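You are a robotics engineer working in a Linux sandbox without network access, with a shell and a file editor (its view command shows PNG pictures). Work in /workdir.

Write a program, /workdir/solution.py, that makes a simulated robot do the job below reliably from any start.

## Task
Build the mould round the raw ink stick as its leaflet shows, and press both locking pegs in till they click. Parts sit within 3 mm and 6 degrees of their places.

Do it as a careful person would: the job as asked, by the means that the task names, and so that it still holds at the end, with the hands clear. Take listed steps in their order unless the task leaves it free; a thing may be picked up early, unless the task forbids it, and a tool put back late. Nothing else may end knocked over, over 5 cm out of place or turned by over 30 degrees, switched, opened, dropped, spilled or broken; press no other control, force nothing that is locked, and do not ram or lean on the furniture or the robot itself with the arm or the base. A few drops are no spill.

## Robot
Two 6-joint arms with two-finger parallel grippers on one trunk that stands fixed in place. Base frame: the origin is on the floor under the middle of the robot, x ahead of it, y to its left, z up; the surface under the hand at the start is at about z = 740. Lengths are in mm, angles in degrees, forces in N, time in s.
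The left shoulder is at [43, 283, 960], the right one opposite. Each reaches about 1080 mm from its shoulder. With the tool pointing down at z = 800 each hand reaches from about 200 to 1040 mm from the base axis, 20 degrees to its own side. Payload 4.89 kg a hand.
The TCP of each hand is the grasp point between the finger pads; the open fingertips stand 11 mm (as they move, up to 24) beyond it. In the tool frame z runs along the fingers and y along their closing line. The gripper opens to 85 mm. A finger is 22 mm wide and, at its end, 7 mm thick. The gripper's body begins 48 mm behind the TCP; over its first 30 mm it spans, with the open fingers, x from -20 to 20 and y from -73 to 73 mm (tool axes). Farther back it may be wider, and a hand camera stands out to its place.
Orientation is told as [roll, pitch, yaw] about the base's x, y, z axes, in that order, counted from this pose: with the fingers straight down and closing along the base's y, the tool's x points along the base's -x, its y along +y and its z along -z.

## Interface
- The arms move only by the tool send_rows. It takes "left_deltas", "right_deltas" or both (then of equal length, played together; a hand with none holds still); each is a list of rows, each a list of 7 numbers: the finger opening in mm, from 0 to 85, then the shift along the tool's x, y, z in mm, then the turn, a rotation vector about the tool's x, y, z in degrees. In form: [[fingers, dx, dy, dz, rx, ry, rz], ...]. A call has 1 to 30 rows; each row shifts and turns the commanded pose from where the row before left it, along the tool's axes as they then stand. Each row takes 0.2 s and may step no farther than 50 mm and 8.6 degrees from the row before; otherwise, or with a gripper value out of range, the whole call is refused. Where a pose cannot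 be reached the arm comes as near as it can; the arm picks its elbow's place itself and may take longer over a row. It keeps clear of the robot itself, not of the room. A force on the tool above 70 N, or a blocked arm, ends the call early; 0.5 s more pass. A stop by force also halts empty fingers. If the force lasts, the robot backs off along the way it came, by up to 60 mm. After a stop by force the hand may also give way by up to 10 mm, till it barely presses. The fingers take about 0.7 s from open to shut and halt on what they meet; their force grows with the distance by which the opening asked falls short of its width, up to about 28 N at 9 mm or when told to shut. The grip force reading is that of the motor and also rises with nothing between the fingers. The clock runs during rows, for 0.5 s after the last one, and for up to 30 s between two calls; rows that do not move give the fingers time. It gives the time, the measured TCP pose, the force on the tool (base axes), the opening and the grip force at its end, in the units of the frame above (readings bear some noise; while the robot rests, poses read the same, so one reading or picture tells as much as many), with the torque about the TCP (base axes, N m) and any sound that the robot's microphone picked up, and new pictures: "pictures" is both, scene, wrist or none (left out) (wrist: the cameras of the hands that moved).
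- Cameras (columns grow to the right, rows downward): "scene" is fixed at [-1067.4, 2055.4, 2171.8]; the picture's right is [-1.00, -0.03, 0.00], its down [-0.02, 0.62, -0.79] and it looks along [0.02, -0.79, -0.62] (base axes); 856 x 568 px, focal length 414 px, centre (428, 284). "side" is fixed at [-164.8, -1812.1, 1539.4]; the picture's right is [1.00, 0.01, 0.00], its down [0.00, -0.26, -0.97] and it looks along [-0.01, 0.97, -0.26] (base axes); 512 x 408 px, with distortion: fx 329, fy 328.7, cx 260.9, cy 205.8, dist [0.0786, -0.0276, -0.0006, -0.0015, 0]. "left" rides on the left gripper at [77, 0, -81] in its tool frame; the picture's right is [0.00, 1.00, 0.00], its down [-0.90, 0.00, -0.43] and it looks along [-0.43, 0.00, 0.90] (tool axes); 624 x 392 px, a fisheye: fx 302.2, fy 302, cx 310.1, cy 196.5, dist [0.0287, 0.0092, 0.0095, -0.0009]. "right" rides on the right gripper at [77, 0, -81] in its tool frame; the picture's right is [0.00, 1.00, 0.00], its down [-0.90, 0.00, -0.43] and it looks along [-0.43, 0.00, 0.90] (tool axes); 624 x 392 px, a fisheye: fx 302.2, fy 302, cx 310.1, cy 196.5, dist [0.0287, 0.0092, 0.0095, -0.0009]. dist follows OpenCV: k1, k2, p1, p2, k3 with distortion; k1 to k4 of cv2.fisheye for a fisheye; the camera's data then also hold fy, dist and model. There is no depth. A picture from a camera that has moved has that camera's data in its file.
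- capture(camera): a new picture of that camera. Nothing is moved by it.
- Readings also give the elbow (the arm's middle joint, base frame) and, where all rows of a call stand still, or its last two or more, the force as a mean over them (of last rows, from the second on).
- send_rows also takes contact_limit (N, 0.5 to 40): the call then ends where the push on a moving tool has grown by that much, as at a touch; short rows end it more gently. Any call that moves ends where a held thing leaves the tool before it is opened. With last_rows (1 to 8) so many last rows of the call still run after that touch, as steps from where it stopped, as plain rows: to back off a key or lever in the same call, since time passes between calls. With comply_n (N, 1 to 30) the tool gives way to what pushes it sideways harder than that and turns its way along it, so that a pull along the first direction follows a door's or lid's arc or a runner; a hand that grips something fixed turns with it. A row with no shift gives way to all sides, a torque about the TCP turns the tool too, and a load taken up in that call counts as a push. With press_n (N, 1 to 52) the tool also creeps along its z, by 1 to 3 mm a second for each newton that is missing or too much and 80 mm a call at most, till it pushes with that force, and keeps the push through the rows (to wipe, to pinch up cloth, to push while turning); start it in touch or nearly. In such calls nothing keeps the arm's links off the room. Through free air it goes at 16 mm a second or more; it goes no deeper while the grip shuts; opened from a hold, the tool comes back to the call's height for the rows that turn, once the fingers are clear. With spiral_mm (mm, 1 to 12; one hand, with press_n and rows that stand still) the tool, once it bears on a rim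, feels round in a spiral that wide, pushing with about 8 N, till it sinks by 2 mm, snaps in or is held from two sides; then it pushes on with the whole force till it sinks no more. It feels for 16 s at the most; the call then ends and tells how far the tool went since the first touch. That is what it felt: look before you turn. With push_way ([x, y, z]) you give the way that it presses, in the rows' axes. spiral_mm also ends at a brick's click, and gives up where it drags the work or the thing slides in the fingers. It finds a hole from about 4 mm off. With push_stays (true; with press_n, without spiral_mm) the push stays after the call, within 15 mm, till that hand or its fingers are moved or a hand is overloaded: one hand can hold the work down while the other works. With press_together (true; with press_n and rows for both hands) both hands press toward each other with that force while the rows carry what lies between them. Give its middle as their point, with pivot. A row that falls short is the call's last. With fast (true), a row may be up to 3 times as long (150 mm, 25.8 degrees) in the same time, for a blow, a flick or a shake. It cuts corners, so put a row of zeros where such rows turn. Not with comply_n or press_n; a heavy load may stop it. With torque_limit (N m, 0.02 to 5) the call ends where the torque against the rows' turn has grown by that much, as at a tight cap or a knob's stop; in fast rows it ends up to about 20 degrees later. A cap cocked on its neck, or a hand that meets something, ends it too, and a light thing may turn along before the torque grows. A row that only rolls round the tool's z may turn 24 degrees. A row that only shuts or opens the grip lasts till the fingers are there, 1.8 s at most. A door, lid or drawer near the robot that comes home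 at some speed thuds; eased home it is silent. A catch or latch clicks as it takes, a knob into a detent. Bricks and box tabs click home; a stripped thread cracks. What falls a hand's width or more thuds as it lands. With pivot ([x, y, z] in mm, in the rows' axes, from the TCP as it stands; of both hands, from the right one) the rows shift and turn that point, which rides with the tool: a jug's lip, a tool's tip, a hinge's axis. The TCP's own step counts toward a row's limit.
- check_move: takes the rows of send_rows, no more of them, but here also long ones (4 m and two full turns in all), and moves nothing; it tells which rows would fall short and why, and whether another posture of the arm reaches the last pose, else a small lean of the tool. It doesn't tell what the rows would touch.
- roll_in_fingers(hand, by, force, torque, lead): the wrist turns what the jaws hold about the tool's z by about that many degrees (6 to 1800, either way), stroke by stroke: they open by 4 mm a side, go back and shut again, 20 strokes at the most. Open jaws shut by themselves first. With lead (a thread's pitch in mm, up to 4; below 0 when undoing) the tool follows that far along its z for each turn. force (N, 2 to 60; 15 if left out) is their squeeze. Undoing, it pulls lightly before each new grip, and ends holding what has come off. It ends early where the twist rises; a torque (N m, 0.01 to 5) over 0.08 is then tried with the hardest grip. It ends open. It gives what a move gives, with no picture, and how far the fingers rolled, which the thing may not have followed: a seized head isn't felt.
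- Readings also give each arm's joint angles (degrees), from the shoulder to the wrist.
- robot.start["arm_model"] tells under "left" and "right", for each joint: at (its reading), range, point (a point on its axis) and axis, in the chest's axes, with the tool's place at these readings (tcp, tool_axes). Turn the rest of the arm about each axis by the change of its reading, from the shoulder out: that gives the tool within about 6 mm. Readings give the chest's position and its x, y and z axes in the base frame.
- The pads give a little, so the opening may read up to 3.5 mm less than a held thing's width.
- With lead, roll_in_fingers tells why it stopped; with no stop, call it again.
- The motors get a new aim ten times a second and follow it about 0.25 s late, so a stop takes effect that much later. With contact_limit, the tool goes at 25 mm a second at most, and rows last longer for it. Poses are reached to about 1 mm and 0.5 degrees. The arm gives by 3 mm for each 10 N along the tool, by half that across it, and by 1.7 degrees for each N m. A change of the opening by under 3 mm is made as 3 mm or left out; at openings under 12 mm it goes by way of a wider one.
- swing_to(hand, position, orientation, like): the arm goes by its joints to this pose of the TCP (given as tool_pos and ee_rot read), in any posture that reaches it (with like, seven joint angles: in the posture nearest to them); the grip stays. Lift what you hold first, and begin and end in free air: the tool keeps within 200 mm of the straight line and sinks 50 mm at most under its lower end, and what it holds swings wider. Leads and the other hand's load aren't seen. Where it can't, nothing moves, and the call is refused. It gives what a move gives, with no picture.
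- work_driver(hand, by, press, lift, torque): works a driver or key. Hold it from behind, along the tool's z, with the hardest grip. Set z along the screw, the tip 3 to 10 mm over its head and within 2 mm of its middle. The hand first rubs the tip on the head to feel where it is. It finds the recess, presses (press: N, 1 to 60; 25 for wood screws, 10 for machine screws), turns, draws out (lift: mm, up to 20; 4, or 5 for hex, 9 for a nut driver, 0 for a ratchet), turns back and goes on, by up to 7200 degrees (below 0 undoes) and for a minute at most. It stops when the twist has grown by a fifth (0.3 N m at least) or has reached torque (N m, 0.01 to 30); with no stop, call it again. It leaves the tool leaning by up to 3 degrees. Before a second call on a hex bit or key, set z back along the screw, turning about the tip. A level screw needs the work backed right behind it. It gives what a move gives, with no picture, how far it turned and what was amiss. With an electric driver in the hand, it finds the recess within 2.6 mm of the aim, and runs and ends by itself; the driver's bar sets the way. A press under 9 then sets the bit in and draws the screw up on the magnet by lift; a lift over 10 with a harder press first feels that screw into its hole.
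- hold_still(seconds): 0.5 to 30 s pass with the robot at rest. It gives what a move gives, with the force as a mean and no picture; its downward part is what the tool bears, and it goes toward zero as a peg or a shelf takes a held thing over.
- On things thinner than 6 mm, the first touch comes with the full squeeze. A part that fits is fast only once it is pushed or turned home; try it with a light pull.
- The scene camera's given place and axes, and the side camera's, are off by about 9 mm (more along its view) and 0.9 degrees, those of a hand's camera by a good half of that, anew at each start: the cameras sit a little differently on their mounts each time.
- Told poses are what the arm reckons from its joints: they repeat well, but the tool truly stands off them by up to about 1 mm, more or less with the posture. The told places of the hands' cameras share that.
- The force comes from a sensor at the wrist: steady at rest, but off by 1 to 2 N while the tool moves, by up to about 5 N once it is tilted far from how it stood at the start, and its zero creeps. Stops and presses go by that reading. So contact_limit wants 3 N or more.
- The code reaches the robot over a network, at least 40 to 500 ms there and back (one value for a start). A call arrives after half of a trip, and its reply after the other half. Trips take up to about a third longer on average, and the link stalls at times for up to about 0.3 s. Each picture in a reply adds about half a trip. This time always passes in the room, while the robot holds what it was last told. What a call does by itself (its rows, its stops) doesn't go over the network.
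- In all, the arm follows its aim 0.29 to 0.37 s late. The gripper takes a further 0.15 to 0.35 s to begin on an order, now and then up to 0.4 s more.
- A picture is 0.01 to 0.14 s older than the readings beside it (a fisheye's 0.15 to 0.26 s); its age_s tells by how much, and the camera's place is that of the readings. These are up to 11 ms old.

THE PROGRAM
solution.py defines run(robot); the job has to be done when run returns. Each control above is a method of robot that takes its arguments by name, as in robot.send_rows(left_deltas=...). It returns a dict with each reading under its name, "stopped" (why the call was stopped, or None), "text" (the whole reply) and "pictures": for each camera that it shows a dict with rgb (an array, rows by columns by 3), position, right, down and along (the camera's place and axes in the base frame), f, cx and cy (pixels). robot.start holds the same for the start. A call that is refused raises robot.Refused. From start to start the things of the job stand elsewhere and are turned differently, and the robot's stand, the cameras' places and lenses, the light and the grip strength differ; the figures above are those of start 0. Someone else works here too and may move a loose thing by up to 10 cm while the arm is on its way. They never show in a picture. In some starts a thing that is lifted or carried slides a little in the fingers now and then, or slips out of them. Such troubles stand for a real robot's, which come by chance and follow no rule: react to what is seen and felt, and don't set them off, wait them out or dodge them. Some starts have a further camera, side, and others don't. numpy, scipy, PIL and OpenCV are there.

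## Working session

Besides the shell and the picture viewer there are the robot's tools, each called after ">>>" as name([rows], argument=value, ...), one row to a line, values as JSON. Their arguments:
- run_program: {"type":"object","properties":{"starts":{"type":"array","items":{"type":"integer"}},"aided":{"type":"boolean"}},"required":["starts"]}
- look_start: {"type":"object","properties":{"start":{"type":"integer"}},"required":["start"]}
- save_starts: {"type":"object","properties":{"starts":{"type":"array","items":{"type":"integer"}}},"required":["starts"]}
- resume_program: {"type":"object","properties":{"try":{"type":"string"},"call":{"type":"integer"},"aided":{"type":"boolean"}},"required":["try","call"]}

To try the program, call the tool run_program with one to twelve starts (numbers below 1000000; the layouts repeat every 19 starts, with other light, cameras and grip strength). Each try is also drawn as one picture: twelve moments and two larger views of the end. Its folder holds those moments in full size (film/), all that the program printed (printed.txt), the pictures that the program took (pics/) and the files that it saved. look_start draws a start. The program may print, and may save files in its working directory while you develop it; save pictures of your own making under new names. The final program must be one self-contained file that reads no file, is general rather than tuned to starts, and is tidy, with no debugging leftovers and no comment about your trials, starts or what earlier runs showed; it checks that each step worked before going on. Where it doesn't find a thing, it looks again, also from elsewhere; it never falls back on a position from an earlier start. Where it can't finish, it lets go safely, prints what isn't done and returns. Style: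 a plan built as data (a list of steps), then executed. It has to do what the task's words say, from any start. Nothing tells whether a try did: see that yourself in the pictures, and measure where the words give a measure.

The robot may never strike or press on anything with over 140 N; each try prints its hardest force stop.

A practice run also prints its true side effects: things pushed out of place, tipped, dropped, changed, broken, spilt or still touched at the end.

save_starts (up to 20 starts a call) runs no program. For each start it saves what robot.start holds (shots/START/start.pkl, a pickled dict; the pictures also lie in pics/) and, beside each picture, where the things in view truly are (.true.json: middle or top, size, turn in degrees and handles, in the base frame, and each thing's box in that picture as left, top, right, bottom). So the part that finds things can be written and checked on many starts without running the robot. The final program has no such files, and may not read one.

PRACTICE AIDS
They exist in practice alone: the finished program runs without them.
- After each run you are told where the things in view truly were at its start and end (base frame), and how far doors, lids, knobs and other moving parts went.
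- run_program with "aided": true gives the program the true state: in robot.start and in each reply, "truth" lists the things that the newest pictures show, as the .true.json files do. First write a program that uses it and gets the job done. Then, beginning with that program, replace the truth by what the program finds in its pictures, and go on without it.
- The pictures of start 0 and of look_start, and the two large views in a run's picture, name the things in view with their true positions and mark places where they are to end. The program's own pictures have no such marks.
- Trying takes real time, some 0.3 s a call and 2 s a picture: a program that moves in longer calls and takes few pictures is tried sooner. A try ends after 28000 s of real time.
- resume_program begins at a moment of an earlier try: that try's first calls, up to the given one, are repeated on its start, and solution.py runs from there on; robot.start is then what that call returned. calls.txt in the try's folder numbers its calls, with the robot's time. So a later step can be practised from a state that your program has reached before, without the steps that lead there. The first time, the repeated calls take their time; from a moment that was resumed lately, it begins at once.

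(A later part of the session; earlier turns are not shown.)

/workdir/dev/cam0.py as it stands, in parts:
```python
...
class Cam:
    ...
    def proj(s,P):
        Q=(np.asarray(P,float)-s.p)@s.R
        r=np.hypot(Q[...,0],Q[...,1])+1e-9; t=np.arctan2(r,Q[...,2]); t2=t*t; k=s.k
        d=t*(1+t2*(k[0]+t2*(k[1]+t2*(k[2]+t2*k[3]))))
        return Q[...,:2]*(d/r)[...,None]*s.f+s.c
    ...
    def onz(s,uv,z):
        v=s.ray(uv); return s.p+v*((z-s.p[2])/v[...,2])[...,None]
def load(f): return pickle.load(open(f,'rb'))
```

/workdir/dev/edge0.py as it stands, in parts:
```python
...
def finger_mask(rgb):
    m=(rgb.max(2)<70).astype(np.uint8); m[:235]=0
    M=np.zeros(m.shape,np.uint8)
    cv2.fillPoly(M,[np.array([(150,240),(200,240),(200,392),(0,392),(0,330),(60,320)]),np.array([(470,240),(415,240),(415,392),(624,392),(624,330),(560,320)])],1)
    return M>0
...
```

```bash
cd /workdir; python3 - <<'E'
import cv2,numpy as np,glob,os,pickle,json
ss=sorted(int(os.path.basename(d)) for d in glob.glob('shots/*'))
ims=[]
for s in ss[19:]:
    for c in ('left','right')[s%2:s%2+1]:
        ims.append(cv2.resize(cv2.imread(f'shots/{s}/pics/000_{c}.png'),(312,196),interpolation=cv2.INTER_AREA))
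cv2.imwrite('view/a.png',np.vstack([np.hstack(ims[i*6:i*6+6]) for i in range(6)]))
for s in (0,19,38,3041,1,20):
    st=pickle.load(open(f'shots/{s}/start.pkl','rb')); p=st['pictures']['left']
    T=json.load(open(f'shots/{s}/pics/000_left.true.json'))['things']
    print(s,s%19,st['left_tool_pos'],p['f'],p['cx'],p['cy'],p['dist'],p['rgb'].shape,[(t['name'][-5:],t['centre'],t['yaw']) for t in T[:3]])
print({(pickle.load(open(f'shots/{s}/start.pkl','rb'))['pictures'][c]['rgb'].shape,pickle.load(open(f'shots/{s}/start.pkl','rb'))['pictures'][c].get('model')) for s in ss for c in('left','right')})
print(sorted({round(pickle.load(open(f'shots/{s}/start.pkl','rb'))['pictures'][c]['f']) for s in ss for c in('left','right')}))
E
```

```text
0 0 [652.4, 212.6, 1058.9] 302.2 310.1 196.5 [ 0.0287  0.0092  0.0095 -0.0009] (392, 624, 3) [('d die', [740.0, 258.0, 746.0], -124.0), ('block', [722.0, 367.0, 754.0], -42.0), ('cheek', [720.0, -196.0, 754.0], -179.0)]
19 0 [524.9, 197.3, 1064.1] 302.2 310.1 196.5 [ 0.0287  0.0092  0.0095 -0.0009] (392, 624, 3) [('d die', [740.0, 258.0, 746.0], -124.0), ('block', [722.0, 367.0, 754.0], -42.0), ('cheek', [720.0, -196.0, 754.0], -178.0)]
38 0 [608.4, 262.7, 1011.3] 302.2 310.1 196.5 [ 0.0287  0.0092  0.0095 -0.0009] (392, 624, 3) [('d die', [740.0, 258.0, 746.0], -124.0), ('block', [722.0, 367.0, 754.0], -42.0), ('cheek', [720.0, -196.0, 754.0], -179.0)]
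3041 1 [528.8, 185.3, 1048.9] 302.2 310.1 196.5 [ 0.0287  0.0092  0.0095 -0.0009] (392, 624, 3) [('d die', [616.0, 249.0, 746.0], -67.0), ('block', [601.0, 29.0, 754.0], -156.0), ('cheek', [550.0, -144.0, 754.0], 175.0)]
1 1 [617.5, 207.2, 1044.0] 302.2 310.1 196.5 [ 0.0287  0.0092  0.0095 -0.0009] (392, 624, 3) [('d die', [617.0, 249.0, 746.0], -67.0), ('block', [601.0, 29.0, 754.0], -156.0), ('cheek', [550.0, -144.0, 754.0], 175.0)]
20 1 [669.4, 286.9, 1012.9] 302.2 310.1 196.5 [ 0.0287  0.0092  0.0095 -0.0009] (392, 624, 3) [('d die', [617.0, 249.0, 746.0], -67.0), ('block', [601.0, 29.0, 754.0], -156.0), ('cheek', [550.0, -144.0, 754.0], 175.0)]
{((392, 624, 3), 'fisheye')}
[302]
```

View /workdir/view/a.png

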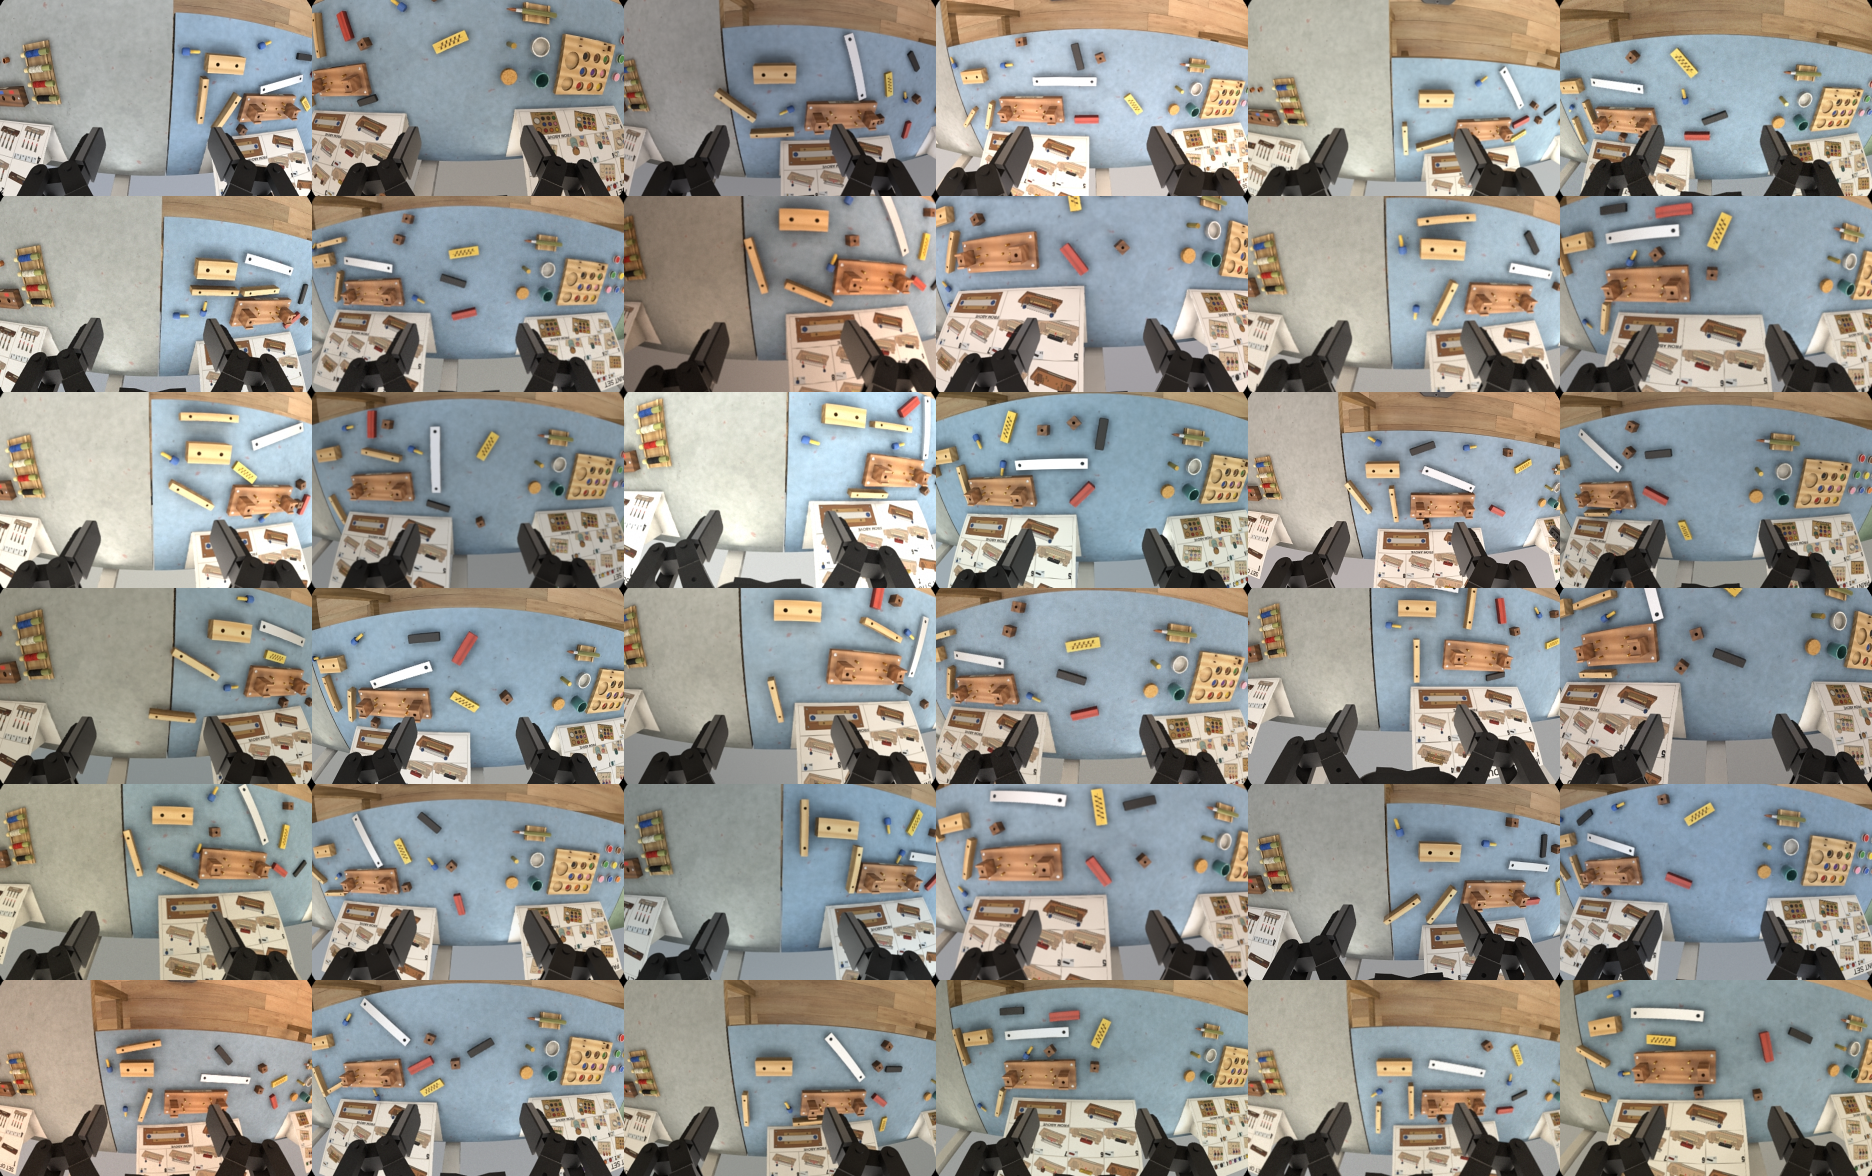

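```bash
cd /workdir; cat > dev/colstat.py <<'E'
import sys; sys.path.insert(0,'dev')
from edge0 import *
import json,glob,os
np.set_printoptions(suppress=True,linewidth=200)
M=finger_mask(np.zeros((392,624,3),np.uint8)); M[235:,:]=True
def Rz(a): return Rot.from_euler('z',a,degrees=True).as_matrix()
out={}; cals=[]
V,U=np.mgrid[0:392,0:624]; UV=np.dstack([U,V]).astype(float)
for d in sorted(glob.glob('shots/*')):
    st=pickle.load(open(d+'/start.pkl','rb'))
    for c in ('left','right'):
        pic=st['pictures'][c]; T=json.load(open(d+f'/pics/000_{c}.true.json'))['things']
        allT=T+json.load(open(d+f'/pics/000_{"left" if c=="right" else "right"}.true.json'))['things']
        T=[t for t in T if t['name'] in('carved die','end block','side cheek','raw ink stick','red pressing block','mould yoke','peg holder','blue locking peg')]
        B=[t for t in T if 'locking' not in t['name'] and t['box'][0]>3 and t['box'][2]<620 and t['box'][1]>3 and t['box'][3]<380]
        if len(B)<4: continue
        def corners(t): return np.array([[a,b,e] for a in(-.5,.5) for b in(-.5,.5) for e in(-.5,.5)])*t['size']@Rz(t['yaw']).T+t['centre']
        def res(x):
            cam=Cam(pic,x); r=[]
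            for t in B:
                u=cam.proj(corners(t)); r+=list((np.r_[u.min(0),u.max(0)]-t['box']))
            return np.r_[r,x[:3]/10,x[3:]/1]
        s=least_squares(res,np.zeros(6),loss='soft_l1'); cam=Cam(pic,s.x); cals.append(s.x)
        img=cv2.GaussianBlur(pic['rgb'].astype(np.float32),(0,0),.8)+4
        P=cam.onz(UV,740); zone=(P[...,0]>470)&(P[...,0]<800)&(P[...,1]>-240)&(P[...,1]<400)&~M
        px=img[zone]; bl=np.log(px[:,2]/px[:,0]); ref=np.median(px[bl>np.percentile(bl,50)],0)
        def add(n,pts):
            u=cam.proj(pts).round().astype(int); ok=(u[:,0]>0)&(u[:,0]<624)&(u[:,1]>0)&(u[:,1]<235); u=u[ok]
            if len(u): out.setdefault(n,[]).append(np.log(img[u[:,1],u[:,0]]/ref))
        rng=np.random.default_rng(0)
        for t in T:
            R=Rz(t['yaw']); h=np.array(t['size'])/2
            if 'locking' in t['name']:
                continue
            q=rng.uniform(-1,1,(30,3))*(h-4); q[:,2]=h[2]; add(t['name'],q@R.T+t['centre'])
            e=R.T@(cam.p-t['centre']); e/=np.linalg.norm(e)
            if abs(e[1])>.4 and h[2]>8:
                q=rng.uniform(-1,1,(30,3))*(h-5); q[:,1]=h[1]*np.sign(e[1]); add(t['name']+' side',q@R.T+t['centre'])
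        H=[t for t in allT if t['name']=='peg holder']
        if H:
            b=np.array(H[0]['centre'])+[130,198,4]; add('base',b+rng.uniform(-1,1,(60,3))*[36,60,0])
            add('grey',np.array([600,b[1]-420,740])+rng.uniform(-1,1,(30,3))*[120,60,0])
            add('floor',np.array([330,0,740])+rng.uniform(-1,1,(30,3))*[20,200,0])
        out.setdefault('table',[]).append(np.log(px[rng.integers(len(px),size=100)]/ref)); out.setdefault('ref',[]).append(np.log(ref/150)[None])
        for t in T:
            if 'locking' in t['name']:
                x0,y0,x1,y1=t['box']; q=np.log(img[max(y0,0):y1,max(x0,0):x1].reshape(-1,3)/ref)
                if len(q)>100 and y1<235:
                    k=q[:,2]-q[:,0]; out.setdefault('peg head',[]).append(q[k>np.percentile(k,85)]); out.setdefault('peg shaft',[]).append(q[k<np.percentile(k,5)])
cals=np.array(cals); print('cal std',cals.std(0).round(2),'max',abs(cals).max(0).round(1))
pickle.dump(out,open('dev/cols.pkl','wb'))
import colorsys
im=np.full((900,1800,3),255,np.uint8)
for i,(n,v) in enumerate(out.items()):
    q=np.vstack(v); f=np.column_stack([q[:,0]-q[:,1],q[:,1]-q[:,2],q.mean(1)]); m=np.array([np.median(np.column_stack([a[:,0]-a[:,1],a[:,1]-a[:,2],a.mean(1)]),0) for a in v])
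    print(f'{n:26s}',len(v),'med',np.median(f,0).round(2),'p2',np.percentile(m,2,0).round(2),'p98',np.percentile(m,98,0).round(2))
    if n=='ref': continue
    col=tuple(int(x) for x in np.clip(np.exp(np.median(q,0))*[120,150,175],0,235)[::-1]) if n!='mould yoke' else (255,0,255)
    for a,b,l in m:
        cv2.circle(im,(int(300+a*450),int(650-b*450)),3,col,-1); cv2.circle(im,(int(1200+(a+b)*300),int(300-l*350)),3,col,-1)
    a,b,l=np.median(m,0); cv2.putText(im,n,(int(300+a*450),int(650-b*450)),0,.5,(0,0,0)); cv2.putText(im,n,(int(1200+(a+b)*300),int(300-l*350)),0,.5,(0,0,0))
cv2.imwrite('view/a.png',im)
E
time python3 dev/colstat.py
```

```text
Traceback (most recent call last):
  File "/workdir/dev/colstat.py", line 47, in <module>
    x0,y0,x1,y1=t['box']; q=np.log(img[max(y0,0):y1,max(x0,0):x1].reshape(-1,3)/ref)
                ~^^^^^^^
KeyError: 'box'

real	0m1.032s
user	0m1.021s
sys	0m0.136s
```

View /workdir/view/a.png

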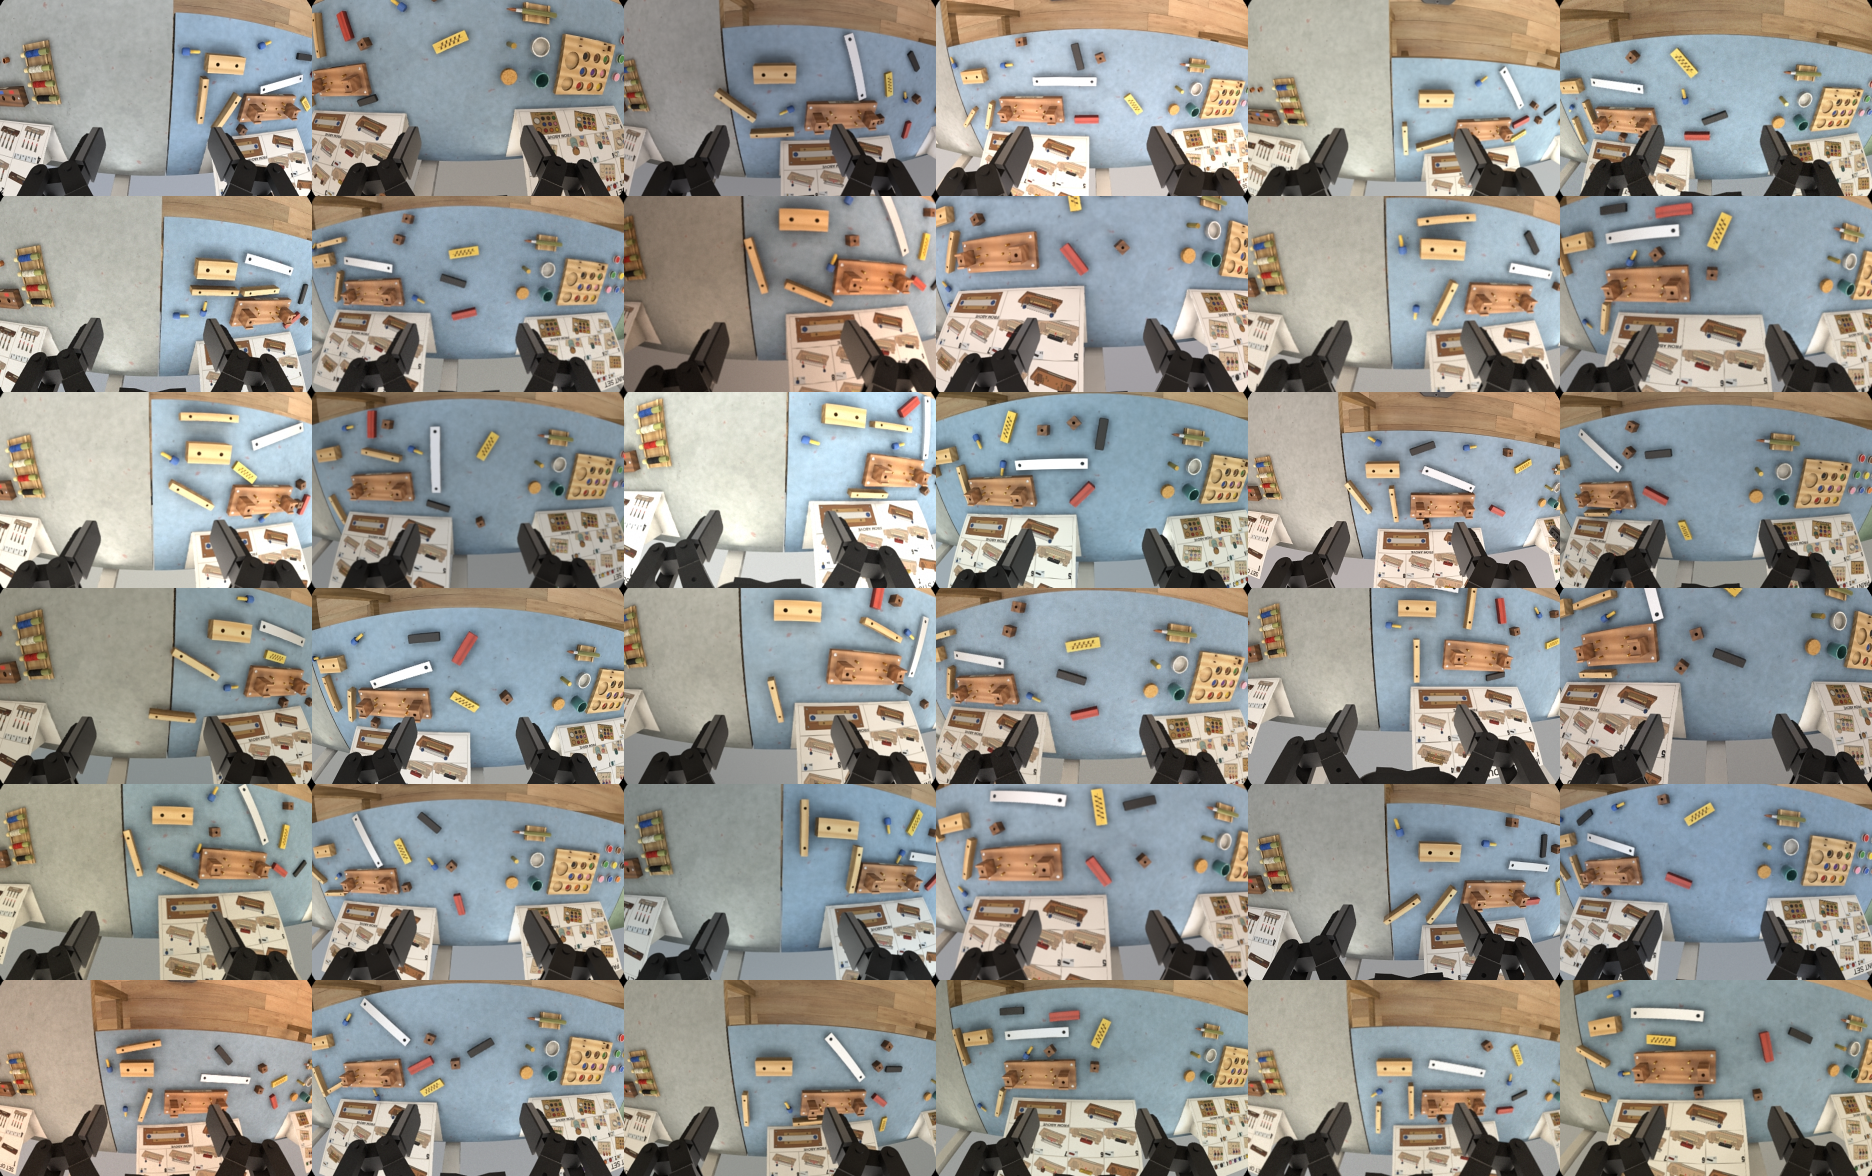

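```bash
cd /workdir; sed -i "s/T=\[t for t in T if t\['name'\] in(/T=[t for t in T if 'box' in t and t['name'] in(/" dev/colstat.py; rm view/a.png; time python3 dev/colstat.py
```

```text
cal std [3.42 5.28 6.47 0.7  0.37 0.38] max [11.8 22.9 18.9  3.4  1.5  1.1]
carved die                 98 med [ 0.28  0.71 -0.01] p2 [ 0.16  0.59 -0.08] p98 [0.32 0.85 0.06]
end block                  183 med [ 0.4   0.31 -0.44] p2 [ 0.32  0.21 -0.56] p98 [ 0.44  0.36 -0.33]
end block side             91 med [ 0.42  0.33 -1.15] p2 [ 0.37  0.27 -1.38] p98 [ 0.46  0.4  -0.5 ]
side cheek                 185 med [0.29 0.38 0.11] p2 [ 0.14  0.24 -0.04] p98 [0.33 0.42 0.22]
side cheek side            87 med [ 0.35  0.45 -0.56] p2 [ 0.32  0.41 -0.87] p98 [ 0.4   0.49 -0.38]
raw ink stick              101 med [ 0.16  0.11 -0.78] p2 [ 0.1   0.08 -0.97] p98 [ 0.17  0.13 -0.56]
red pressing block         90 med [ 0.78  0.19 -0.31] p2 [ 0.55  0.13 -0.47] p98 [ 0.98  0.27 -0.13]
mould yoke                 116 med [0.13 0.08 0.33] p2 [0.06 0.04 0.17] p98 [0.16 0.11 0.46]
peg holder                 112 med [0.31 0.41 0.07] p2 [ 0.19  0.35 -0.03] p98 [0.34 0.46 0.16]
base                       102 med [ 0.43  0.4  -0.14] p2 [ 0.41  0.37 -0.2 ] p98 [ 0.45  0.42 -0.09]
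grey                       82 med [0.13 0.14 0.01] p2 [ 0.13  0.13 -0.08] p98 [0.14 0.15 0.05]
table                      118 med [ 0.01  0.   -0.03] p2 [ 0.    0.   -0.11] p98 [0.03 0.02 0.  ]
ref                        118 med [-0.11 -0.07  0.14] p2 [-0.18 -0.12 -0.04] p98 [-0.06 -0.01  0.32]
peg head                   187 med [-0.11 -0.26 -0.31] p2 [-0.21 -0.36 -0.83] p98 [-0.01 -0.01 -0.15]
peg shaft                  187 med [ 0.3   0.64 -0.15] p2 [ 0.01  0.01 -0.5 ] p98 [0.4  0.79 0.11]
red pressing block side    49 med [ 0.88  0.14 -1.13] p2 [ 0.6   0.07 -1.33] p98 [ 1.    0.24 -0.88]
floor                      38 med [ 0.32  0.34 -0.18] p2 [ 0.29  0.21 -3.27] p98 [ 0.44  0.51 -0.  ]
peg holder side            4 med [ 0.34  0.45 -0.79] p2 [ 0.34  0.44 -0.83] p98 [ 0.36  0.46 -0.78]
real	0m5.691s
user	0m5.536s
sys	0m0.333s
```

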